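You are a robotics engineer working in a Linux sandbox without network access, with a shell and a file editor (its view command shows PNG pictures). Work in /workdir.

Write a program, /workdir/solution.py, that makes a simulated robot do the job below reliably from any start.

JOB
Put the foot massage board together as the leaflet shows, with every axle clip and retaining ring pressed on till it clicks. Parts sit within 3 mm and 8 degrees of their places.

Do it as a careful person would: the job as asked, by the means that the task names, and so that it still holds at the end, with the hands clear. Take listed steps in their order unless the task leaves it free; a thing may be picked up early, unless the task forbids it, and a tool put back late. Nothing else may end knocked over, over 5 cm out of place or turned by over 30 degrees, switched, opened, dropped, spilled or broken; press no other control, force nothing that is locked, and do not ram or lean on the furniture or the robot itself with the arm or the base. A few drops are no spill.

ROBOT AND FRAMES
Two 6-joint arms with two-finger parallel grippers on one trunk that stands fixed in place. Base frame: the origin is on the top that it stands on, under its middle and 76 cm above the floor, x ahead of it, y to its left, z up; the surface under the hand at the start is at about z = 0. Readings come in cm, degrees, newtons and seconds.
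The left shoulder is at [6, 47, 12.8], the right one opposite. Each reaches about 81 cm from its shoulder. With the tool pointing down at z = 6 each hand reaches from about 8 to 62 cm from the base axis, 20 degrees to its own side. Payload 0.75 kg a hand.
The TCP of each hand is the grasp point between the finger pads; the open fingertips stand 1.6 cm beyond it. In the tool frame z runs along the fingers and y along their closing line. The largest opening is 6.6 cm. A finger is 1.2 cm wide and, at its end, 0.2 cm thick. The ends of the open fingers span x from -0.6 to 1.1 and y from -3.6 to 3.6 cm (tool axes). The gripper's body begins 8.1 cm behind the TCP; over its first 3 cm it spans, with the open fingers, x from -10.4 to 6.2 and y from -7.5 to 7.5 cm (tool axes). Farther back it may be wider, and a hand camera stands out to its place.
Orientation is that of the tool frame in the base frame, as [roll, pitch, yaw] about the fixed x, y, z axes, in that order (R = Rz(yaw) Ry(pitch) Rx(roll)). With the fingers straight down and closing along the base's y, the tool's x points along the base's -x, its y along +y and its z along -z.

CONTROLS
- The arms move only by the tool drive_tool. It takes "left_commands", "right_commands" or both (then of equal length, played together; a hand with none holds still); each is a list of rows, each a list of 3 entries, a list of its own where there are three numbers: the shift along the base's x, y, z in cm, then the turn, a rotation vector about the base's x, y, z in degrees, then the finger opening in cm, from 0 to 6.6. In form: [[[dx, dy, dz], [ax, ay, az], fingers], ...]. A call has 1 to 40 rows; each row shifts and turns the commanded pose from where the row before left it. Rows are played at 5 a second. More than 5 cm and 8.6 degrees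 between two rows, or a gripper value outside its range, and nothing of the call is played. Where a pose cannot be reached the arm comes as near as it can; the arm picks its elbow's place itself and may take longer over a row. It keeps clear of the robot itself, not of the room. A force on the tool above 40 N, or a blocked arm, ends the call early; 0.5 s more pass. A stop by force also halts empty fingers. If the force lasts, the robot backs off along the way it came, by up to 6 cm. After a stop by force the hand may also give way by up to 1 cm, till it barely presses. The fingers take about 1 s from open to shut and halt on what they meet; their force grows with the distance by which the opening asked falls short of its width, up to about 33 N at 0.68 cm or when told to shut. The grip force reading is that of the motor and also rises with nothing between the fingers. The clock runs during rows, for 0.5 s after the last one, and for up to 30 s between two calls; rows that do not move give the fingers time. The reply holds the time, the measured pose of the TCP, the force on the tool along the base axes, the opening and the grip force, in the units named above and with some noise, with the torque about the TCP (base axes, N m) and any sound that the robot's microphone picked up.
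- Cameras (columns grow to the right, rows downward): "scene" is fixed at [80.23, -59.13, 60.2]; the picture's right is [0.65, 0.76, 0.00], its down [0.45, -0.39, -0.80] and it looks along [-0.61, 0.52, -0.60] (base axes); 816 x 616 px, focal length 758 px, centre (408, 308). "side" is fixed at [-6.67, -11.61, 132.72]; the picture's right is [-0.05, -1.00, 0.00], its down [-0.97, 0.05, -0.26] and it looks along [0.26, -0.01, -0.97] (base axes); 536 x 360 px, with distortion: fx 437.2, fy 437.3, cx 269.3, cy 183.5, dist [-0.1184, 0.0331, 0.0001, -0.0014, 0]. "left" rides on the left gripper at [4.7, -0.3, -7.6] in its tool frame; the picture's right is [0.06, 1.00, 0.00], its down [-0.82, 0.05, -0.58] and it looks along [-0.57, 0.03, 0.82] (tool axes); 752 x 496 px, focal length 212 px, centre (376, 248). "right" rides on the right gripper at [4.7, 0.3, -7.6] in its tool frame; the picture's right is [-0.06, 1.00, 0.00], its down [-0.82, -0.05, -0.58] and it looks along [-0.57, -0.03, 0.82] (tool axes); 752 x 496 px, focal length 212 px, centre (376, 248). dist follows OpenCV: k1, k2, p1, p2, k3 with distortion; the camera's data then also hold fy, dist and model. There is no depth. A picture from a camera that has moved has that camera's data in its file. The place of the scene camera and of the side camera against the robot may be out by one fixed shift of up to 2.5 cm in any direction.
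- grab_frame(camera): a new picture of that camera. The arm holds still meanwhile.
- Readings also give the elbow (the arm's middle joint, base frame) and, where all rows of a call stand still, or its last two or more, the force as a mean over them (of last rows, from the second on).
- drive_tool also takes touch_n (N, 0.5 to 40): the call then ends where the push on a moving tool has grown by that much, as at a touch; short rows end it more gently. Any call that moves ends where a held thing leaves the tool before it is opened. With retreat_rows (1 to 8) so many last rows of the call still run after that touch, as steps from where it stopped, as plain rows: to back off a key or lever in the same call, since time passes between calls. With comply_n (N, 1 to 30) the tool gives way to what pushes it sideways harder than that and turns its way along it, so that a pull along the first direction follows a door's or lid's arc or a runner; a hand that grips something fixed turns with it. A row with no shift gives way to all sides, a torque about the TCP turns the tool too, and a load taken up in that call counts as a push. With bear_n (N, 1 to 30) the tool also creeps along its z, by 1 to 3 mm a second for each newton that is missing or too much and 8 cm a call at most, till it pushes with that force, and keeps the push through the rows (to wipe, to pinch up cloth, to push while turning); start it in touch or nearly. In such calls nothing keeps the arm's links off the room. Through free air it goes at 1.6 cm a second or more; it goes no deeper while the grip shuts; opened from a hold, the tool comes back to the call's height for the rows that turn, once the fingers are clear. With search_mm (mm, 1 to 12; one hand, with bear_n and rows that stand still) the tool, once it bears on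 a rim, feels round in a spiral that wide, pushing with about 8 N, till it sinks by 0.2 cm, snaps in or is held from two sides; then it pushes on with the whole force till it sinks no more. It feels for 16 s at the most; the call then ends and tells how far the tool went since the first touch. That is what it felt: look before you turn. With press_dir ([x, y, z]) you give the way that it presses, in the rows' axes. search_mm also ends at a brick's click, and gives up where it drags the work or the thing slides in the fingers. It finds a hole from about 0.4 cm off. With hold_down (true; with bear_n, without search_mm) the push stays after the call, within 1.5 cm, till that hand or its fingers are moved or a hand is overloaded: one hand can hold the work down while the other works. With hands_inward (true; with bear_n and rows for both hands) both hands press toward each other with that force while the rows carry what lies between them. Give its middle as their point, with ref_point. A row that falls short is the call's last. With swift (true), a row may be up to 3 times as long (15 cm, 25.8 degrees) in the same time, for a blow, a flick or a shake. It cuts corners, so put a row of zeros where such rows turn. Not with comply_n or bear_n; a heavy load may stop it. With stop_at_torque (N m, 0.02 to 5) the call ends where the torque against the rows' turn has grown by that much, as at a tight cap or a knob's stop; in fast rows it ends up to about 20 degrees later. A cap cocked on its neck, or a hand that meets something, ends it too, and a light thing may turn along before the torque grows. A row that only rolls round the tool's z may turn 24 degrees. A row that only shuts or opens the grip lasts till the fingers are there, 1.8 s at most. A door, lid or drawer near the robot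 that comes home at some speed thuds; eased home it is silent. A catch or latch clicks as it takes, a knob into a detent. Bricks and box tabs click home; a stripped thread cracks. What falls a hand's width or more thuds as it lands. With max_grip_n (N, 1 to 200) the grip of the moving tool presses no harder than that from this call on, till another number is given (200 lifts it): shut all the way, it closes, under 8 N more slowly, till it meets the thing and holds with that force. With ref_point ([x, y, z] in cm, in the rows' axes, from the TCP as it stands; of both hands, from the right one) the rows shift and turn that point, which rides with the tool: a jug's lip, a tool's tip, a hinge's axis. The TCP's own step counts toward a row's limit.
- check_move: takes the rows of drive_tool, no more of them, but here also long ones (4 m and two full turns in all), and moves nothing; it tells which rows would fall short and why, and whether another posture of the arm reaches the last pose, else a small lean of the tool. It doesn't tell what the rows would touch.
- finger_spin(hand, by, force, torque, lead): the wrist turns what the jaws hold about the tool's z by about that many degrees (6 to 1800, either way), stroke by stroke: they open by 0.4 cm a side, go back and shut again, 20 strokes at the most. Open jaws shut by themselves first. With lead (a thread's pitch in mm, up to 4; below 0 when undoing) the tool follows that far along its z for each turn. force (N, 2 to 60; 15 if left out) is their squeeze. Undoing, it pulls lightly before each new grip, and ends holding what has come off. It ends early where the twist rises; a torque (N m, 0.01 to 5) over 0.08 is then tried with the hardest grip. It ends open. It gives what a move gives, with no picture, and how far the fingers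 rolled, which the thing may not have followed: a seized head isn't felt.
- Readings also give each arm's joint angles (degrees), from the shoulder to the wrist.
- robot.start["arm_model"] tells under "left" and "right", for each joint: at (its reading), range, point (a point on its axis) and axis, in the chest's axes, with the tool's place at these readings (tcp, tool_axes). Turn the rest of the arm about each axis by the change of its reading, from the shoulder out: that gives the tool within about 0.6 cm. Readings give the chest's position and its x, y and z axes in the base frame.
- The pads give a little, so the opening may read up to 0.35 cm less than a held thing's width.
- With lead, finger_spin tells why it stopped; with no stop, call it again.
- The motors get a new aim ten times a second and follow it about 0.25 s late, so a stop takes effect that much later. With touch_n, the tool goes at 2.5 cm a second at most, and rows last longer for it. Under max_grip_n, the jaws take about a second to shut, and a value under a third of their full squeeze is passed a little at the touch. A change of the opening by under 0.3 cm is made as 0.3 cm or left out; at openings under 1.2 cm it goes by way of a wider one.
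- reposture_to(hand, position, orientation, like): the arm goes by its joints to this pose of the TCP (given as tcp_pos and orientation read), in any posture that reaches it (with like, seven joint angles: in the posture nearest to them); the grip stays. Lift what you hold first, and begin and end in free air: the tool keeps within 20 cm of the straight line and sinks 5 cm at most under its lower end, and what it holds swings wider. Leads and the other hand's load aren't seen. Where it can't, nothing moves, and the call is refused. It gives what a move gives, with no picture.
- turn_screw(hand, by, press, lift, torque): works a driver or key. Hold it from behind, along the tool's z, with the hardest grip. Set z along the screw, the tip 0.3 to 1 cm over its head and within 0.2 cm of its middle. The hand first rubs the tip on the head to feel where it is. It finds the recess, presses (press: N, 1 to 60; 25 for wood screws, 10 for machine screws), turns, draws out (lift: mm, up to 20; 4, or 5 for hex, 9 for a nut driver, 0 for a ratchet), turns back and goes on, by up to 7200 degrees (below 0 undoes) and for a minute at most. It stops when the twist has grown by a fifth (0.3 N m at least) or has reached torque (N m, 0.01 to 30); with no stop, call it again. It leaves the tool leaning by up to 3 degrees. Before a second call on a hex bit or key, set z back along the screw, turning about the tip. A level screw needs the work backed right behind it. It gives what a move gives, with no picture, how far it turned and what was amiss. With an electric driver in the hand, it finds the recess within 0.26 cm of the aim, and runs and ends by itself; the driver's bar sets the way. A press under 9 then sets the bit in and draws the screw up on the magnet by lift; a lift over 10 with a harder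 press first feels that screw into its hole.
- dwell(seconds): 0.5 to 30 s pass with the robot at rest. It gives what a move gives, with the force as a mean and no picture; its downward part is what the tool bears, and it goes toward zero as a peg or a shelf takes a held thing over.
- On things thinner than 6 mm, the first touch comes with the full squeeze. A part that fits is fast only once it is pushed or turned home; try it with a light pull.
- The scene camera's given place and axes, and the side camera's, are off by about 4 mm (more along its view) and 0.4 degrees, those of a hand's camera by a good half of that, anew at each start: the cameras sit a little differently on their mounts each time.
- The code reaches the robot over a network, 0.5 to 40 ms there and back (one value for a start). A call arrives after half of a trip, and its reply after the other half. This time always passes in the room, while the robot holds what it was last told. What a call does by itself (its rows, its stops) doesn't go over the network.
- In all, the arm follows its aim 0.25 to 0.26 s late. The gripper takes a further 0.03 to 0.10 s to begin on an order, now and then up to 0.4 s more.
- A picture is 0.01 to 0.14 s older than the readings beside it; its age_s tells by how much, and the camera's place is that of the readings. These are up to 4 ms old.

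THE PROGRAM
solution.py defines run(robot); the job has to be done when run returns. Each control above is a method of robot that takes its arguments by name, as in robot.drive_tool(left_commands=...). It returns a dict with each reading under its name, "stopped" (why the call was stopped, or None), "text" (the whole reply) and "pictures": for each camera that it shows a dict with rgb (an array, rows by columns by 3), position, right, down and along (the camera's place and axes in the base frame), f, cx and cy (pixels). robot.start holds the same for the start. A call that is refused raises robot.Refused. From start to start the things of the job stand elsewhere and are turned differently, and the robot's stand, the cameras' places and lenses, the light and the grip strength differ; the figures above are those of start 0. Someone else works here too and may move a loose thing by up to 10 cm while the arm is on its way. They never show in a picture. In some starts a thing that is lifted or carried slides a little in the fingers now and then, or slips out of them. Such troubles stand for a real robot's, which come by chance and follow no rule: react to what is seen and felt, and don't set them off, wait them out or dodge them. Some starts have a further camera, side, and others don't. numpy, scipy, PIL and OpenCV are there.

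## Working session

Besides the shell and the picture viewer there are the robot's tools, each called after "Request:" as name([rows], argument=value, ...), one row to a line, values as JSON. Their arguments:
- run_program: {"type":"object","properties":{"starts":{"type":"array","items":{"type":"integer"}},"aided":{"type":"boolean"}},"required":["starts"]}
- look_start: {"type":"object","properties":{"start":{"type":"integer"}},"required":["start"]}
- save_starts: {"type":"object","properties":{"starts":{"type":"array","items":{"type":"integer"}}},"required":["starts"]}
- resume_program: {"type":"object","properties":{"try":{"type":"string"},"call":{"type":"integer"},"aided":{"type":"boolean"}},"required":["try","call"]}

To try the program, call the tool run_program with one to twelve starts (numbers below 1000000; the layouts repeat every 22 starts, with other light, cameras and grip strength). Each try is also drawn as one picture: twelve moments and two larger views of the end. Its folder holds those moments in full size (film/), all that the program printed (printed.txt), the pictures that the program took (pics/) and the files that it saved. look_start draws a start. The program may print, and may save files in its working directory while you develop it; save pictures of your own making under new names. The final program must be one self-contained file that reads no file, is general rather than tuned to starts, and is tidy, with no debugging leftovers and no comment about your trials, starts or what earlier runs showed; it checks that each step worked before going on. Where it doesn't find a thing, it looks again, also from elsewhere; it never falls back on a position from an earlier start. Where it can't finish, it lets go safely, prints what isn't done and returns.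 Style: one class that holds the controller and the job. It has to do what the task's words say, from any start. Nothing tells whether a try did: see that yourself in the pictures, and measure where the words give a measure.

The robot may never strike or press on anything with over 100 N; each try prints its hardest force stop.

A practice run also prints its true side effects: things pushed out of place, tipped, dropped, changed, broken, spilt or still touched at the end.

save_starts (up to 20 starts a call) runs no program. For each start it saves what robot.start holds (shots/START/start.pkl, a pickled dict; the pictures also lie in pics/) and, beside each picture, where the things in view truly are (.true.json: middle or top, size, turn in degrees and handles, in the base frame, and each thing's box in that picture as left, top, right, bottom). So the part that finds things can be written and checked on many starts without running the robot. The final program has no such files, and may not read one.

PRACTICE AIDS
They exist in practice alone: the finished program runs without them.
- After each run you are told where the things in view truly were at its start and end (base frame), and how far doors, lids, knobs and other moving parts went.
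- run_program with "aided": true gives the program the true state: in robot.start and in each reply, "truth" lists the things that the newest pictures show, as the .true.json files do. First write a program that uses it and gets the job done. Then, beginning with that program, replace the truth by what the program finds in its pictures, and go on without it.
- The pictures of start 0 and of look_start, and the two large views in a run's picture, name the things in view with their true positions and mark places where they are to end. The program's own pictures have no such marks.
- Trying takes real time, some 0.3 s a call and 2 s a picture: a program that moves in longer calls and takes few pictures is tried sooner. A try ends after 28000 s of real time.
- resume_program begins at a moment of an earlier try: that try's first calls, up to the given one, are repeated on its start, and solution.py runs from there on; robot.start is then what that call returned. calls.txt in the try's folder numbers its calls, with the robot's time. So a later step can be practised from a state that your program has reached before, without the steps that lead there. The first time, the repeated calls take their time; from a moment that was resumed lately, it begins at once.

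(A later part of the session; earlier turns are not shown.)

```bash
        tool = view.board @ from_board
        self.grip(arm, kind.press_gap)
        self.settle(arm, pose(1.2 * Z) @ tool, .06)
        self.lower(arm, tool)
        self.press(arm)
        self.back_out(arm)
        self.grip(arm, WIDEST)

    def recover(self):
        """Takes the hands up after a step that went wrong."""
        self.setbacks += 1
        for arm in self.arms:
            with suppress(InterruptedError):
                if not arm.parked:
                    self.back_out(arm, 4)
            with suppress(InterruptedError):
                if arm.held:
                    self.check_grip(arm)
        self.doubtful |= not self.holder()

    def holder(self):
        return next((arm for arm in self.arms if arm.held), None)

    # ------------------------------------------------------------ the job

    def advance(self, kind, seat):
        """Takes the next step towards filling a seat; true once it is filled."""
        clicks = self.clicks
        if not self.holder():
            if self.doubtful or not any(part.kind is kind for part in self.loose):
                self.look_again()
            plan = self.plan_pick(kind, seat)
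            if plan is None:
                raise InterruptedError(f"no {kind.name} is in sight and in reach")
            self.pick(plan)
        arm = self.holder()
        plan = self.plan_put(arm, seat, aside=arm.held.tries >= 2) or self.plan_put(arm, seat, False)
        if plan is None:
            raise InterruptedError(f"there is no way to put the {kind.name} down")
        if not plan.seated:
            self.lay_down(arm, plan.place)
            return False
        self.insert(arm, seat @ plan.twin)
        if self.clicks == clicks and not self.see_seated(self.photograph(arm), kind, seat):
            raise InterruptedError(f"the {kind.name} does not sit in its seat")
        for _ in range(3):
            if kind.clicks and self.clicks == clicks:
                self.press_home(kind, seat)
        if kind.clicks and self.clicks == clicks:
            raise InterruptedError(f"the {kind.name} did not click")
        return True

    def mount(self, kind, number):
        """Fills one seat; gives the reason if it cannot."""
        self.setbacks, reason = 0, "too many steps"
        for _ in range(ATTEMPTS):
            try:
                if self.advance(kind, kind.seats[number]):
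                    self.mounted.append((kind, number))
                    return None
            except InterruptedError as error:
                reason = self.note(error)
                self.recover()
        return reason

    def note(self, error):
        return str(error)

    def run(self):
        steps = [(kind, number) for kind in KINDS for number in range(len(kind.seats))]
        reason = None if self.survey() else "the board was not found"
        while steps and not reason:
            reason = self.mount(*steps[0])
            steps = steps if reason else steps[1:]
        for arm in self.arms:
            self.park(arm)
        if steps:
            print(f"Not done ({reason}): " + ", ".join(kind.name for kind, _ in steps))


def run(robot):
    Assembly(robot).run()
E
sed -i 's/^from types import SimpleNamespace as Record/from contextlib import suppress\nfrom types import SimpleNamespace as Record/' src/a_geometry.py
cat > tools/dev.py <<'E'
"""instrumentation for practice runs"""
import pickle, time, numpy as np, copy, builtins, os, traceback
import core
from core import *
np.set_printoptions(suppress=True,linewidth=200,precision=2)
def log(*a):
    with open('log.txt','a') as f: builtins.print(*a,file=f)
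KIND={k.name:k for k in KINDS}
class Spy:
    def __init__(s,r,n=0): s.r=r; s.start=r.start; s.Refused=r.Refused; s.n=n; s.truth=r.start.get('truth'); s.last=r.start; s.pic=None; s.time=0
    def __getattr__(s,name):
        f=getattr(s.r,name)
        def call(**k):
            out=f(**k); s.n+=1
            if name=='grab_frame': s.truth=out.get('truth'); s.pic=out['pictures'][k['camera']]
            else: s.last=out; s.time=out.get('time',s.time)
            lines=[l for l in out['text'].split('\n') if not l.startswith(('time','left_','right_','chest','left joints','right joints','truth','stops so far'))]
            if name=='grab_frame': lines=[l for l in lines if 'heard' in l]
            if lines: log('   [call %d]'%s.n,' | '.join(lines)[:300])
            return out
        return call
def true_pose(t): return pose(t['centre'],t['yaw']*DEG*Z)
_fit=core.fit
FITS=[]
def spyfit(views,layers,*a,**k):
    f=_fit(views,layers,*a,**k); FITS.append(f); del FITS[:-20]; return f
core.fit=spyfit
def fs(f): return '%.2f n%d'%(f.score,f.edges)+(' h%.2f %s %s'%(f.halo,f.change[:3],f.change[3:]/DEG) if f.edges else '')
class Dev(Assembly):
    def __init__(s,robot):
        super().__init__(Spy(robot)); s.views=[]; s.tag=None
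    def photograph(s,arm):
        v=super().photograph(arm); v.k=len(s.views); v.truth=s.robot.truth
        s.views.append(dict(n=s.robot.n,arm=arm.name,joints=v.joints,gap=arm.gap,truth=s.robot.truth,camera=v.camera,errors=arm.errors.copy(),tool=s.tool(arm),f=v.f,held=arm.held and (arm.held.kind.name,arm.held.grip.copy()),
            board=s.board if s.boards else None,mounted=[(k.name,n) for k,n in s.mounted],loose=[(p.kind.name,p.pose) for p in s.loose],tag=s.tag))
        return v
    def rel(s,kind,seat):
        T=s.robot.truth or []
        b=[t for t in T if t['name']=='massage board']; c=[t for t in T if t['name']==kind.name]
        if not b or not c: return ''
        B=pose((*b[0]['centre'][:2],0),b[0]['yaw']*DEG*Z); t=min(c,key=lambda t:norm((B@seat)[:3,3]-t['centre']))
        return 'TRUE %s yaw %.0f tilt %s'%(apply(inv(B),np.array(t['centre']))[0]-seat[:3,3],(t['yaw']-b[0]['yaw']+90)%180-90,t['tilt'])
    def see_board(s,v,search=False):
        m=s.misfit; n=len(s.boards); r=super().see_board(v,search)
        if not r or len(s.boards)!=n or s.misfit-m>15 or s.tag in('sweep','study'): log('  v%d board'%v.k,r,fs(FITS[-1])[:10],'epochs',len(s.boards),'dmisfit %.1f'%(s.misfit-m),s.boards[-1]*(1,1,1/DEG) if len(s.boards)!=n else '')
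        return r
    def find_mount(s,a,V): super().find_mount(a,V); log('mount',a.name,fs(FITS[-1]))
    def sweep(s,a,x): s.tag='sweep'; return super().sweep(a,x)
    def study_board(s,a): s.tag='study'; r=super().study_board(a); log('errors',a.name,a.errors[:6]/DEG,a.errors[6:9],a.errors[9:]/DEG); return r
    def take_stock(s,V):
        super().take_stock(V); log('stock',len(s.loose),'call',s.robot.n)
        for p in s.loose: log('    %.2f'%p.score,p.kind.name,p.pose[:3,3],'up',p.pose[2,:3])
        s.grounds=getattr(s,'grounds',[])+[s.ground.astype(np.float16)]
    def see_held(s,v):
        g=v.arm.held.grip; super().see_held(v); k=v.arm.held.kind
        log('  v%d held'%v.k,fs(FITS[-1]) if k.colour!='steel' else '','gap',v.arm.gap,s.rel(k,s.seat) if s.tag=='insert' else '')
    def see_seated(s,v,k,seat): r=super().see_seated(v,k,seat); log('  v%d seated'%v.k,r,fs(FITS[-1]) if k.colour!='steel' else '',s.rel(k,seat)); return r
    def pick(s,p):
        s.tag='pick'; log(' pick',p.arm.name,p.part.pose[:3,3],'cost %.2f lean %.0f w%.1f'%(p.cost,np.arccos(-p.tool[2,2].clip(-1,1))/DEG,p.width),'call',s.robot.n); super().pick(p)
    def lay_down(s,a,P): s.tag='lay'; log(' lay',P[:3,3],'up',P[2,:3],'call',s.robot.n); super().lay_down(a,P)
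    def insert(s,a,seat):
        s.tag='insert'; s.seat=seat; T=s.board@seat@inv(a.held.grip); log(' insert',a.name,'lean %.0f'%(np.arccos(-T[2,2].clip(-1,1))/DEG),'call',s.robot.n); super().insert(a,seat); s.tag='done'
    def press_home(s,k,seat): s.tag='home'; log(' press_home call',s.robot.n); super().press_home(k,seat)
    def settle(s,arm,goal,w):
        n=s.robot.n; e0=between(s.tool(arm),goal)[:3]; super().settle(arm,goal,w); e=between(s.tool(arm),goal)
        if s.robot.n-n>7: log('  settle',s.robot.n-n,e0,e[:3],e[3:]/DEG)
    def nudge(s,arm,goal,onward=(0,0,0)):
        super().nudge(arm,goal,onward); s.trace.append(np.r_[(s.tool(arm)-moved(goal,onward))[:3,3],arm.push])
    trace=[]
    def lower(s,arm,goal,way=Z):
        s.trace=[]; r=super().lower(arm,goal,way); t=np.array(s.trace).reshape(-1,4); log('  lower left %.2f'%r,'side',np.round(norm(t[:,:2],axis=1)*10,1),'push',np.round(t[:,3]).astype(int)); return r
    def command(s,arm,aims,rest):
        super().command(arm,aims,rest)
        if getattr(s,'pressing',None) is not None: s.pressing.append(np.r_[s.tool(arm)[:3,3],s.robot.last[arm.name+'_contact_force']])
    def press(s,arm):
        s.pressing=[]; P=s.tool(arm)[:3,3]
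        try: super().press(arm)
        finally: t=np.array(s.pressing).reshape(-1,6); s.pressing=None
        log('  press',np.round(t[:,5]).astype(int),'moved',t[-2:,:3][0]-P,'F',t[-2:,3:][0])
    def note(s,e): log(' !! SETBACK',e,'call',s.robot.n); return super().note(e)
    def mount(s,k,n):
        log('##',k.name,n,'t=%.0f'%s.robot.time); s.checkpoint('%d_%d'%([q is k for q in KINDS].index(True),n)); return super().mount(k,n)
    def dump(s):
        pickle.dump(dict(views=s.views,arms={a.name:dict(shoulder=a.shoulder,mount=a.mount,errors=a.errors,wood=a.wood) for a in s.arms},boards=s.boards,sightings=s.sightings,grounds=getattr(s,'grounds',[])),open('dev.pkl','wb'))
    def checkpoint(s,name):
        class P(pickle.Pickler):
            def persistent_id(p,o): return o.name if any(o is k for k in KINDS) else None
        import gzip
        with gzip.open(f'ck_{name}.pkl','wb',1) as f: P(f).dump((s.robot.n,{k:v for k,v in vars(s).items() if k not in('robot','views','grounds')}))
        log('   ck',name,'call',s.robot.n)
    @classmethod
    def resume(c,robot,path):
        import gzip
        class U(pickle.Unpickler):
            def persistent_load(u,n): return KIND[n]
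        n,state=U(gzip.open(path,'rb')).load(); s=c.__new__(c); vars(s).update(state); s.robot=Spy(robot or Record(start={},Refused=None),n); s.views=[]; return s
def run(robot):
    d=Dev(robot)
    try: d.run()
    except Exception: log(traceback.format_exc()); raise
    finally: d.dump(); log('END calls',d.robot.n,'mounted',len(d.mounted),'cpu %.0f'%time.process_time())
E
cat > devsol.py <<'E'
import sys; sys.path.insert(0,'/workdir/tools')
from dev import run
E
cp devsol.py solution.py; ./build.sh && python -c "
import sys; sys.path.insert(0,'tools'); import dev"
```

```text
(no output)
```

Request:
run_program(starts=[8], aided=true)

```text
start 8: the program ran to its end; ended at 327 s after 183 calls; force stops 0; side effects: fm clip2 is still touched; picture: runs/013_start8/film.png
truly, at the start (base frame, cm): massage board middle [30.3, -12.0, 2.4], turned -92.0 degrees; ribbed roller middle [32.0, 9.1, 2.8], turned -90.0 degrees; fluted roller middle [32.0, 17.1, 2.8], turned -90.0 degrees; large steel ball middle [21.1, -32.8, 2.7], turned -81.0 degrees; large steel ball middle [21.0, -45.2, 2.7], turned -90.0 degrees; small steel ball middle [21.0, -39.0, 2.3], turned -90.0 degrees; small steel ball middle [28.5, -39.0, 2.3], turned -90.0 degrees; axle clip middle [21.5, 19.6, 1.8], turned 0.0 degrees; axle clip middle [21.5, 15.2, 1.8], turned 0.0 degrees; axle clip middle [21.5, 10.8, 1.8], turned 0.0 degrees; axle clip middle [20.8, 5.9, 1.6], turned -65.0 degrees; large retaining ring middle [28.5, -33.4, 1.8], turned -90.0 degrees; large retaining ring middle [35.9, -42.1, 1.8], turned 178.0 degrees; small retaining ring middle [37.5, -31.2, 1.7], turned -89.0 degrees; small retaining ring middle [27.7, -45.0, 1.7], turned -90.0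 degrees; shorts middle [48.9, 55.9, 1.0], its own corners (two of the hem, then the upper outer ends) [[22.7, 65.6, 0.2], [27.7, 42.5, 0.2], [74.2, 48.8, 1.4], [68.7, 68.6, 0.2]], the middle of its top edge [72.2, 57.0, 0.6], 49% lying open
truly, at the end (base frame, cm): massage board middle [30.3, -12.0, 2.4], turned -92.0 degrees; ribbed roller middle [30.6, -1.9, 4.1], turned -92.0 degrees; fluted roller middle [30.4, -8.5, 4.1], turned 88.0 degrees; large steel ball middle [21.1, -32.8, 2.7], turned -81.0 degrees; large steel ball middle [21.0, -45.2, 2.7], turned -90.0 degrees; small steel ball middle [21.0, -39.0, 2.3], turned -90.0 degrees; small steel ball middle [28.5, -39.0, 2.3], turned -90.0 degrees; axle clip middle [21.5, 19.6, 1.8], turned 0.0 degrees; axle clip middle [21.5, 15.2, 1.8], turned 0.0 degrees; axle clip middle [27.5, -47.3, 27.0], turned -90.0 degrees; axle clip middle [20.8, 5.9, 1.6], turned -65.0 degrees; large retaining ring middle [28.5, -33.4, 1.8], turned -90.0 degrees; large retaining ring middle [35.9, -42.1, 1.8], turned 178.0 degrees; small retaining ring middle [37.5, -31.2, 1.7], turned -89.0 degrees; small retaining ring middle [27.7, -45.0, 1.7], turned -90.0 degrees; table box left latch middle [28.7, -52.7, 11.9], turned to 148.0 degrees (shut 0.0, open 150.0)
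truly, parts that move: table box left latch turns from 0 (shut) to 150 (open) degrees: 148 at the start, 148 to 148 on the way, 148 at the end
Not done (there is no way to put the axle clip down): axle clip, axle clip, axle clip, axle clip, large steel ball, large steel ball, small steel ball, small steel ball, large retaining ring, large retaining ring, small retaining ring, small retaining ring
```

```bash
cd /workdir && cat runs/013_start8/log.txt | head -100 && wc -l src/*.py tools/dev.py
```

```text
mount left 0.95 n961 h-0.04 [-0.19  0.32 -0.3 ] [-0.06 -0.03 -0.04]
  v6 board True 0.89 n459  epochs 1 dmisfit 0.1 [ 30.66 -12.17 -88.5 ]
  v5 board True 0.91 n386  epochs 1 dmisfit 3.8 
  v4 board True 0.91 n279  epochs 1 dmisfit 4.1 
  v3 board True 0.95 n209  epochs 1 dmisfit 3.9 
  v2 board True 0.93 n167  epochs 1 dmisfit 4.1 
  v1 board True 0.80 n119  epochs 1 dmisfit 0.6 
  v0 board True 0.78 n94 h epochs 1 dmisfit 0.6 
mount right 0.94 n1087 h0.04 [-0.03 -0.21 -0.16] [ 0.05 -0.05 -0.04]
  v13 board True 0.95 n223  epochs 1 dmisfit 1.7 
  v12 board True 0.85 n452  epochs 1 dmisfit 4.3 
  v11 board True 0.84 n669  epochs 1 dmisfit 5.8 
  v10 board True 0.83 n496  epochs 1 dmisfit 7.0 
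  v9 board True 0.97 n460  epochs 1 dmisfit 5.9 
  v8 board True 0.99 n374  epochs 1 dmisfit 1.9 
  v7 board True 0.99 n268  epochs 1 dmisfit 1.4 
  v14 board True 0.94 n560  epochs 1 dmisfit 3.6 
  v15 board True 0.92 n659  epochs 1 dmisfit 6.2 
  v16 board True 0.85 n800  epochs 1 dmisfit 2.1 
  v17 board True 0.92 n643  epochs 1 dmisfit 3.0 
  v18 board True 0.89 n723  epochs 1 dmisfit 3.0 
  v19 board True 0.90 n547  epochs 1 dmisfit 1.2 
errors left [ 0.55 -0.37  0.65 -1.25  0.62  3.49] [ 0.2  -0.29  0.36] [0.05 0.21 0.13]
  v20 board True 0.81 n609  epochs 1 dmisfit 2.3 
  v21 board True 0.84 n723  epochs 1 dmisfit 3.2 
  v22 board True 0.85 n706  epochs 1 dmisfit 0.6 
  v23 board True 0.90 n805  epochs 1 dmisfit 3.7 
  v24 board True 0.81 n786  epochs 1 dmisfit 0.5 
  v25 board True 0.93 n555  epochs 1 dmisfit 1.3 
errors right [ 0.93 -0.19  0.59 -1.31 -1.1   4.09] [0.02 0.23 0.23] [-0.01 -0.07  0.08]
stock 14 call 56
    0.78 small retaining ring [ 27.86 -44.95   1.78] up [ 0.   -0.01  1.  ]
    0.76 axle clip [21.24 15.2   1.42] up [-0.  0.  1.]
    0.73 small retaining ring [ 37.6  -31.1    1.68] up [ 0.02 -0.03  1.  ]
    0.72 axle clip [21.26 19.62  1.58] up [-0.01 -0.    1.  ]
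    0.72 axle clip [21.3  10.79  1.54] up [-0.01 -0.    1.  ]
    0.72 large retaining ring [ 36.05 -41.99   1.85] up [ 0.01 -0.    1.  ]
    0.72 large retaining ring [ 28.58 -33.35   1.92] up [-0.01 -0.    1.  ]
    0.62 axle clip [20.62  5.86  1.54] up [ 0.01  1.   -0.06]
    0.58 large steel ball [ 21.22 -32.8    2.69] up [-0. -0.  1.]
    0.56 fluted roller [31.73 17.19  2.58] up [-0.   -0.01  1.  ]
    0.56 small steel ball [ 28.62 -38.96   2.19] up [ 0. -0.  1.]
    0.53 ribbed roller [31.82  9.12  2.63] up [-0.02  0.    1.  ]
    0.47 large steel ball [ 21.17 -45.2    2.7 ] up [-0. -0.  1.]
    0.45 small steel ball [ 21.13 -38.98   2.29] up [-0.  0.  1.]
## ribbed roller 0 t=112
   ck 0_0 call 56
 pick left [31.82  9.12  2.63] cost 0.37 lean 1 w3.7 call 56
  lower left -0.04 side [0.1 0.1 0.8 0.2 0.4 0.4 0.5] push [3 5 5 4 4 5 5]
  v27 held 0.63 n157 h-0.25 [-0.03  0.02  0.02] [-0.32 -1.07 -0.28] gap 3.59 
 insert left lean 1 call 73
  v28 held 0.69 n174 h-0.32 [-0.    0.01 -0.15] [-0.6   1.98  0.05] gap 3.59 TRUE [-0.   -0.05  5.  ] yaw 0 tilt 88
  v29 held 0.63 n158 h-0.36 [ 0.01 -0.    0.  ] [ 0.78 -0.12 -0.01] gap 3.59 TRUE [-0.   -0.05  3.1 ] yaw 0 tilt 90
  settle 10 [ 0.03  0.05 -0.41] [ 0.07 -0.05  0.16] [-0.7  -0.15  0.02]
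  lower left 0.05 side [1.  0.4 0.9 0.5 0.5 0.2 0.2] push [4 1 3 4 2 4 8]
  v30 seated True 0.71 n159 h-0.57 [ 0.02  0.02 -0.03] [ 2.  -2.2  0. ] TRUE [-0.1  -0.05  0.  ] yaw 0 tilt 90
## fluted roller 0 t=176
   ck 1_0 call 99
 pick left [31.73 17.19  2.58] cost 2.72 lean 1 w3.7 call 99
  lower left 0.04 side [0.3 0.3 0.7 0.4 0.6 0.7] push [5 6 5 5 5 4]
  v32 held 0.89 n226 h0.11 [ 0.04  0.02 -0.11] [ 0.76 -0.26 -0.12] gap 3.6 
 lay [15.   -3.    1.85] up [0. 0. 1.] call 112
  v33 held 0.89 n226 h0.01 [-0.    0.   -0.03] [ 0.75 -0.14 -0.01] gap 3.6 
  lower left 0.05 side [2.1 0.6 0.3 0.9] push [4 3 3 3]
 pick right [15.04 -2.92  1.85] cost 0.10 lean 0 w3.7 call 123
  lower left 0.00 side [0.2 0.5 0.4 0.2 0.6 0.3] push [6 5 4 6 6 5]
  v35 held 0.87 n229 h0.89 [-0.01 -0.05 -0.11] [-0.25  0.48  0.04] gap 3.63 
 insert right lean 10 call 137
  v36 held 0.69 n181 h0.88 [-0.01 -0.    0.01] [-1.74 -0.03  0.  ] gap 3.63 TRUE [-0.2   0.07  5.1 ] yaw 0 tilt 89
  v37 held 0.77 n202 h0.89 [ 0.  0. -0.] [-0.14  0.13 -0.  ] gap 3.63 TRUE [-0.   -0.02  3.3 ] yaw 1 tilt 89
  lower left 0.08 side [1.  0.7 0.6 0.3 0.1 0.5 0.3 0.3] push [3 3 4 4 3 3 6 6]
  v38 seated True 0.84 n189 h0.32 [-0.01  0.06 -0.02] [1.65 0.6  0.16] TRUE [-0.   -0.02  0.  ] yaw 0 tilt 90
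## axle clip 0 t=255
   ck 2_0 call 154
 pick right [21.3  10.79  1.54] cost 3.79 lean 10 w3.1 call 154
  v39 board False 0.00 n0 epochs 1 dmisfit 0.0 
  lower left -0.07 side [0.7 0.8 0.6 1.4 0.7 1.8] push [4 3 2 4 0 4]
  v40 held 0.99 n73 h-0.51 [-0.05 -0.04 -0.37] [ 0.75 -1.22  0.14] gap 2.96 
 !! SETBACK there is no way to put the axle clip down call 172
 !! SETBACK there is no way to put the axle clip down call 173
 !! SETBACK there is no way to put the axle clip down call 174
 !! SETBACK there is no way to put the axle clip down call 175
 !! SETBACK there is no way to put the axle clip down call 176
 !! SETBACK there is no way to put the axle clip down call 177
 !! SETBACK there is no way to put the axle clip down call 178
 !! SETBACK there is no way to put the axle clip down call 179
 !! SETBACK there is no way to put the axle clip down call 180
 !! SETBACK there is no way to put the axle clip down call 181
END calls 183 mounted 2 cpu 42
  118 src/a_geometry.py
  163 src/b_shapes.py
  166 src/c_vision.py
  127 src/d_search.py
   65 src/e_terrain.py
  435 src/f_class.py
   98 src/g_plan.py
  188 src/h_job.py
  101 tools/dev.py
 1461 total
```

```bash
cd /workdir && cat src/a_geometry.py src/b_shapes.py
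```

```text
"""Puts the foot massage board together: rollers, axle clips, balls, retaining rings.

Lengths are in cm, angles in radians, poses are 4 x 4 matrices. The hand cameras find
everything by fitting known outlines to picture edges. Views of the board also calibrate
each arm's joint offsets, so that what is seen and what is commanded agree.
"""
from contextlib import suppress
from types import SimpleNamespace as Record

import cv2
import numpy as np
from scipy.spatial.transform import Rotation

DEG = np.pi / 180
X, Y, Z = np.eye(3)
inv = np.linalg.inv
norm = np.linalg.norm


# ---------------------------------------------------------------- poses and solids

def pose(shift=(0, 0, 0), turn=(0, 0, 0)):
    """The pose with this position and this rotation vector."""
    matrix = np.eye(4)
    matrix[:3, :3] = cv2.Rodrigues(np.array(turn, float))[0]
    matrix[:3, 3] = shift
    return matrix


def apply(matrix, points):
    return points @ np.swapaxes(matrix[..., :3, :3], -1, -2) + matrix[..., None, :3, 3]


def between(start, end):
    """Shift and rotation vector, in the outer axes, that lead from one pose to another."""
    turn = Rotation.from_matrix(end[:3, :3] @ start[:3, :3].T).as_rotvec()
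    return np.r_[end[:3, 3] - start[:3, 3], turn]


def moved(start, step):
    """A pose shifted, and turned about its own origin, in the outer axes."""
    end = pose(turn=step[3:] if len(step) > 3 else (0, 0, 0)) @ start
    end[:3, 3] = start[:3, 3] + step[:3]
    return end


def box(centre, size):
    return (np.array(list(np.ndindex(2, 2, 2))) - .5) * size + centre


def lathe(profile, centre=(0, 0), sides=40):
    """Corners of a body turned about z; the profile lists (radius, height)."""
    angle = np.arange(sides) * 2 * np.pi / sides
    return np.vstack([np.c_[centre[0] + r * np.cos(angle), centre[1] + r * np.sin(angle),
                            np.full(sides, z)] for r, z in profile])


def taper(*levels):
    """Corners of a finger section; a level is (z, least x, most x, least y, most y)."""
    return np.array([(x, y, z) for z, x0, x1, y0, y1 in levels
                     for x in (x0, x1) for y in (y0, y1)], float)


def solid(corners, *rims):
    """A convex body; one can look through it where all its rims overlap."""
    return [corners, *rims]


def placed(solids, matrix):
    return [[apply(matrix, points) for points in body] for body in solids]


# ---------------------------------------------------------------- the arm

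UPPER_ARM, FOREARM, HAND = np.array([5.955, 0, 30.]), 30., 19.98
JOINT_AXES = (Z, Y, Y, Z, Y, Z)
LINKS = (0 * Z, UPPER_ARM, FOREARM * Z, 0 * Z, 0 * Z, HAND * Z)
LOWEST = np.array([-170, -95, 33, -150, 12, -168]) * DEG
HIGHEST = np.array([170, 65, 168, 150, 121, 168]) * DEG
SAG = np.array([0, .6, .3, 0, 0, 0]) * DEG
STIFFNESS = np.array([200, 330, 330, 60, 105, 30]) * 100
STRETCH = 59.8
DOWN = pose(turn=np.pi * Y)


def forward(shoulder, joints):
    """The tool's pose at these joint angles, and each joint's (point, axis)."""
    tool, hinges = pose(shoulder), []
    for axis, link, angle in zip(JOINT_AXES, LINKS, joints):
        hinges.append((tool[:3, 3], tool[:3, :3] @ axis))
        tool = tool @ pose(turn=axis * angle) @ pose(link)
    return tool, np.array(hinges)


def inverse(shoulder, tools, stretch=60.58):
    """Elbow-up joint angles for a stack of tool poses; too far ones are drawn in."""
    x, y, z = np.moveaxis(tools[..., :3, 3] - HAND * tools[..., :3, 2] - shoulder, -1, 0)
    waist, rise = np.arctan2(y, x), np.arctan2(np.hypot(x, y), z)
    upper = norm(UPPER_ARM)
    reach = np.clip(np.sqrt(x * x + y * y + z * z), 2, stretch)
    lift = rise - np.arccos((upper ** 2 + reach ** 2 - FOREARM ** 2) / (2 * upper * reach))
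    lift -= np.arctan2(UPPER_ARM[0], UPPER_ARM[2])
    fore = rise + np.arccos((FOREARM ** 2 + reach ** 2 - upper ** 2) / (2 * FOREARM * reach))
    cw, sw, cf, sf = np.cos(waist), np.sin(waist), np.cos(fore), np.sin(fore)
    axes = np.array([[cw * cf, sw * cf, -sf], [-sw, cw, 0 * cw], [cw * sf, sw * sf, cf]])
    wrist = np.moveaxis(axes, (0, 1), (-2, -1)) @ tools[..., :3, :3]
    return np.stack([waist, lift, fore - lift,
                     np.arctan2(wrist[..., 1, 2], wrist[..., 0, 2]),
                     np.arccos(np.clip(wrist[..., 2, 2], -1, 1)),
                     np.arctan2(wrist[..., 2, 1], -wrist[..., 2, 0])], -1)


def play(joints):
    """How far each joint trails its command; the shoulder's friction grows with its load."""
    out = UPPER_ARM[2] * np.sin(joints[1] + .2) + FOREARM * np.sin(joints[1] + joints[2])
    return np.array([.14, .38 + .015 * out, .42, .16, .3, .17]) * DEG


# ---------------------------------------------------------------- the hand

WIDEST = 6.6
FINGERTIP = taper((1.55, -.21, .775, 0, .17), (-2, -.81, 1.5, 0, 1.675))
FINGER = [taper((1.6, -.25, .8, 0, .25), (-4.5, -1.5, 2., 0, 2.7)),
          taper((-4.3, -1.5, 2., 0, 2.7), (-5.1, -2.5, 2.9, 0, 2.7), (-8, -2.5, 2.9, 0, 2.7))]


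BODY = [box((0, 0, -9.6), (6, 15.8, 3.8)), box((-6.7, 0, -11.5), (8.4, 6, 3.6)),
        box((4.6, 0, -8.6), (4.2, 2.2, 3.2)), box((0, 0, -16), (7, 8, 10))]
POLE = [solid(lathe([(radius, top)])) for radius, top in ((5.7, 5), (4.4, 11), (3.2, 30))]
PEDESTAL = [solid(lathe([(radius, top)])) for radius, top in ((9.8, 2), (7, 18))]
PAD_X, FINGER_END = .15, 1.55
GRIP_ROOM = .9


def fingers(sections, gap):
    return [solid((corners + gap / 2 * Y) * (1, side, 1)) for corners in sections
            for side in (1, -1)]


def hand_points(gap):
    """Points all over the hand, densest at the fingertips, for testing its clearance."""
    def lattice(corners, *shares):
        corners = corners.reshape(2, 2, 2, 3)
        weights = [np.c_[1 - share, share] for share in shares]
        return np.einsum("ai,bj,ck,ijkl->abcl", *weights, corners).reshape(-1, 3)

    def even(count):
        return np.linspace(0, 1, count)

    finger = np.vstack([lattice(FINGER[0], even(7) ** 1.7, even(3), even(2)),
                        lattice(FINGER[1][4:], even(2), even(3), even(2))]) + gap / 2 * Y
    body = [lattice(corners, *(even(int(size / 3) + 2) for size in np.ptp(corners, axis=0)))
            for corners in BODY]
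    return np.vstack([finger, finger * (1, -1, 1), *body])


# ---------------------------------------------------------------- the board and its parts

PLATE_TOP = 2.
RIBBED_X, FLUTED_X, FORK_Y = -10., -3.5, 5.4
LARGE_CUPS, SMALL_CUPS = ((3.6, 3.7), (10.2, -3.7)), ((3.6, -3.7), (10.2, 3.7))


def fork(x, y):
    prongs = [box((x + side * .7725, y, 3.315), (.625, 1.39, 2.63)) for side in (1, -1)]
    return [solid(corners) for corners in prongs + [box((x, y, 2.845), (2.17, 1.39, 1.69))]]


def cup(centre, radius, step):
    rims = [lathe([(radius - .695, z)], centre) for z in (PLATE_TOP, step + .56)]
    return [solid(lathe([(r, PLATE_TOP), (r, z)], centre), *rims)
            for r, z in ((radius, step), (radius - .39, step + .56))]


FITTINGS = sum([fork(x, y) for x in (RIBBED_X, FLUTED_X) for y in (FORK_Y, -FORK_Y)]
               + [cup(centre, 2.55, 2.92) for centre in LARGE_CUPS]
               + [cup(centre, 2.15, 2.52) for centre in SMALL_CUPS], [])
PLATE = [solid(np.vstack([lathe([(1.97, .19), (1.97, 1.89)], (x, y), 24)
                          for x in (11.975, -11.975) for y in (5.775, -5.775)]))]
BOARD = [("dark", FITTINGS), ("grey", PLATE)]


def turns(axis, degrees):
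    return np.array([pose(turn=angle * DEG * axis) for angle in degrees])


def combined(first, second):
    return (first[:, None] @ second).reshape(-1, 4, 4)


def grasps(leans, depth, closing=X):
    """Tool poses in a part's frame: jaws along closing, leant about that line."""
    start = pose(turn=np.cross(Y, closing) * np.pi / 2) @ DOWN
    return start @ turns(Y, leans) @ pose((-PAD_X, 0, -depth))


def roller(name, colour, x):
    body = placed([solid(lathe([(1.85, -4.5), (1.85, 4.5)]))], pose(turn=np.pi / 2 * X))
    axle = [solid(box((0, 0, 0), (.7, 12, .7)))]
    return Record(name=name, colour=colour, solids=body + axle, looks=body, core=3.5, radius=5.4,
                  seats=[pose((x, 0, 4.1))], entry=2.7, drop=0., clicks=False,
                  twins=combined(turns(Z, (0, 180)), turns(Y, range(0, 360, 10))),
                  grasps=grasps((0, 15, -15), .6), widths=[3.7] * 3,
                  rests=[pose(1.85 * Z)], yaws=[range(0, 180, 10)], tips=1.)


def ball(name, radius, cups):
    def mirrored_room(eye):
        normals = lathe([(1, 0)]) + eye / norm(eye)
        return [solid(radius * normals / norm(normals, axis=1, keepdims=True))]

    sphere = lathe([(radius * np.cos(a), radius * np.sin(a)) for a in np.linspace(-1.5, 1.5, 9)], sides=16)
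    leans = np.concatenate([turns(X, (0, 15, -15, 30, -30)), turns(Y, (15, -15))])
    return Record(name=name, colour="steel", solids=[solid(sphere)], looks=mirrored_room,
                  core=.7 * radius, radius=radius,
                  seats=[pose((*centre, PLATE_TOP + radius)) for centre in cups], entry=1.2,
                  drop=.6, clicks=False, twins=combined(turns(Z, range(0, 360, 15)), leans),
                  grasps=grasps((0,), .8), widths=[2 * radius],
                  rests=[pose(radius * Z)], yaws=[(0,)], tips=0.)


def ring(name, colour, radius, height, hole, cups, step):
    top, leans = height / 2, range(0, 360, 10)
    body = [solid(lathe([(radius, -top), (radius, top - .3), (radius - .3, top)]),
                  lathe([(hole, top)]), lathe([(hole, top - .4)]), lathe([(radius - .35, -top)]))]
    return Record(name=name, colour=colour, solids=body, looks=body, core=radius, radius=radius,
                  seats=[pose((*centre, step + top)) for centre in cups], entry=.9, drop=0.,
                  clicks=True, press_gap=2 * hole + .3, top=top,
                  twins=turns(Z, range(0, 360, 15)), grasps=grasps(leans, 1.),
                  widths=[2 * radius] * len(leans),
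                  rests=[pose(top * Z), pose(radius * Z, np.pi / 2 * X), pose(top * Z, np.pi * X)],
                  yaws=[(0,), range(0, 360, 15), (0,)], tips=10.)


def clip():
    legs = [box((side * 1.335, 0, 0), (.43, 1.4, 1.66)) for side in (1, -1)]
    body = [solid(corners) for corners in legs + [box((0, 0, .63), (3.1, 1.4, .4))]]
    leans, half = range(0, 360, 10), range(0, 180, 15)
    return Record(name="axle clip", colour="red", solids=body, looks=body, core=1.4, radius=1.9,
                  seats=[pose((x, y, 4.37)) for x in (RIBBED_X, FLUTED_X) for y in (FORK_Y, -FORK_Y)],
                  entry=1.4, drop=0., clicks=True, press_gap=0., top=.83, twins=turns(Z, (0, 180)),
                  grasps=np.concatenate([grasps(leans[:1], 1.05), grasps(leans[1:], 1.25),
                                         grasps(leans, 1.25, Y)]),
                  widths=[3.1] * len(leans) + [1.4] * len(leans),
                  rests=[pose(.83 * Z), pose(.7 * Z, np.pi / 2 * X), pose(.83 * Z, np.pi * X),
                         pose(1.55 * Z, np.pi / 2 * Y)],
                  yaws=[half, range(0, 360, 15), half, range(0, 360, 15)], tips=1.)


# The kinds of parts in the leaflet's order. looks: what shows of one in a picture; seats: their
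# places on the board; entry: how far above its seat a part is lined up; twins: turns that leave
# it alike; rests and yaws: the ways it can lie; tips: by how many degrees it may lie aslant.
KINDS = [roller("ribbed roller", "blue", RIBBED_X), roller("fluted roller", "dark", FLUTED_X),
         clip(), ball("large steel ball", 1.8, LARGE_CUPS), ball("small steel ball", 1.4, SMALL_CUPS),
         ring("large retaining ring", "orange", 2.55, 1.9, 1.66, LARGE_CUPS, 2.92),
         ring("small retaining ring", "green", 2.15, 1.7, 1.3, SMALL_CUPS, 2.52)]

# Colours are judged on logarithms, counted from the table's. A test takes red minus green, blue
# minus green and green, and gives margins that must all be positive. Across an edge the tone,
# a weighted sum of red, green and blue, drops by at least the contrast.
COLOURS = dict(
    dark=Record(test=lambda r, b, g: [-g - .55, b - r - .05], tone=(-.33, -.34, -.33), contrast=.4),
    grey=Record(test=lambda r, b, g: [b - r - .25], tone=(-1, 0, 1), contrast=.12),
    steel=Record(test=lambda r, b, g: [b - r - .14, r + .4, .25 - r], tone=(-1, 0, 1), contrast=.12),
    red=Record(test=lambda r, b, g: [r - .38, b + .12], tone=(1, -1, 0), contrast=.25),
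    orange=Record(test=lambda r, b, g: [r - .28, -b - .1], tone=(1, 0, -1), contrast=.25),
    green=Record(test=lambda r, b, g: [-r - .3, .1 - b], tone=(-1, 1, 0), contrast=.25),
    blue=Record(test=lambda r, b, g: [b - r - .7], tone=(-1, 0, 1), contrast=.25),
    glint=Record(test=lambda r, b, g: [g - .3, b - r - .14]),
    wood=Record(test=lambda r, b, g: [.11 - b + r, .22 - abs(r), g + 1.2]),
    tray=Record(test=lambda r, b, g: [r - b - .09]))
EDGE_NOISE = .6
REGRASP = 2.5
ATTEMPTS = 10
HARDEST_PUSH = 34
TRAY_TOP = .9
CLUTTER_TOP, LEAFLET_SLOPE = 17, 66 * DEG
ROBOT_FRONT, WORK_FRONT = 18., 41.
MAP_CORNER, MAP_EXTENT = np.array([-8., -76.]), np.array([80, 152])
```

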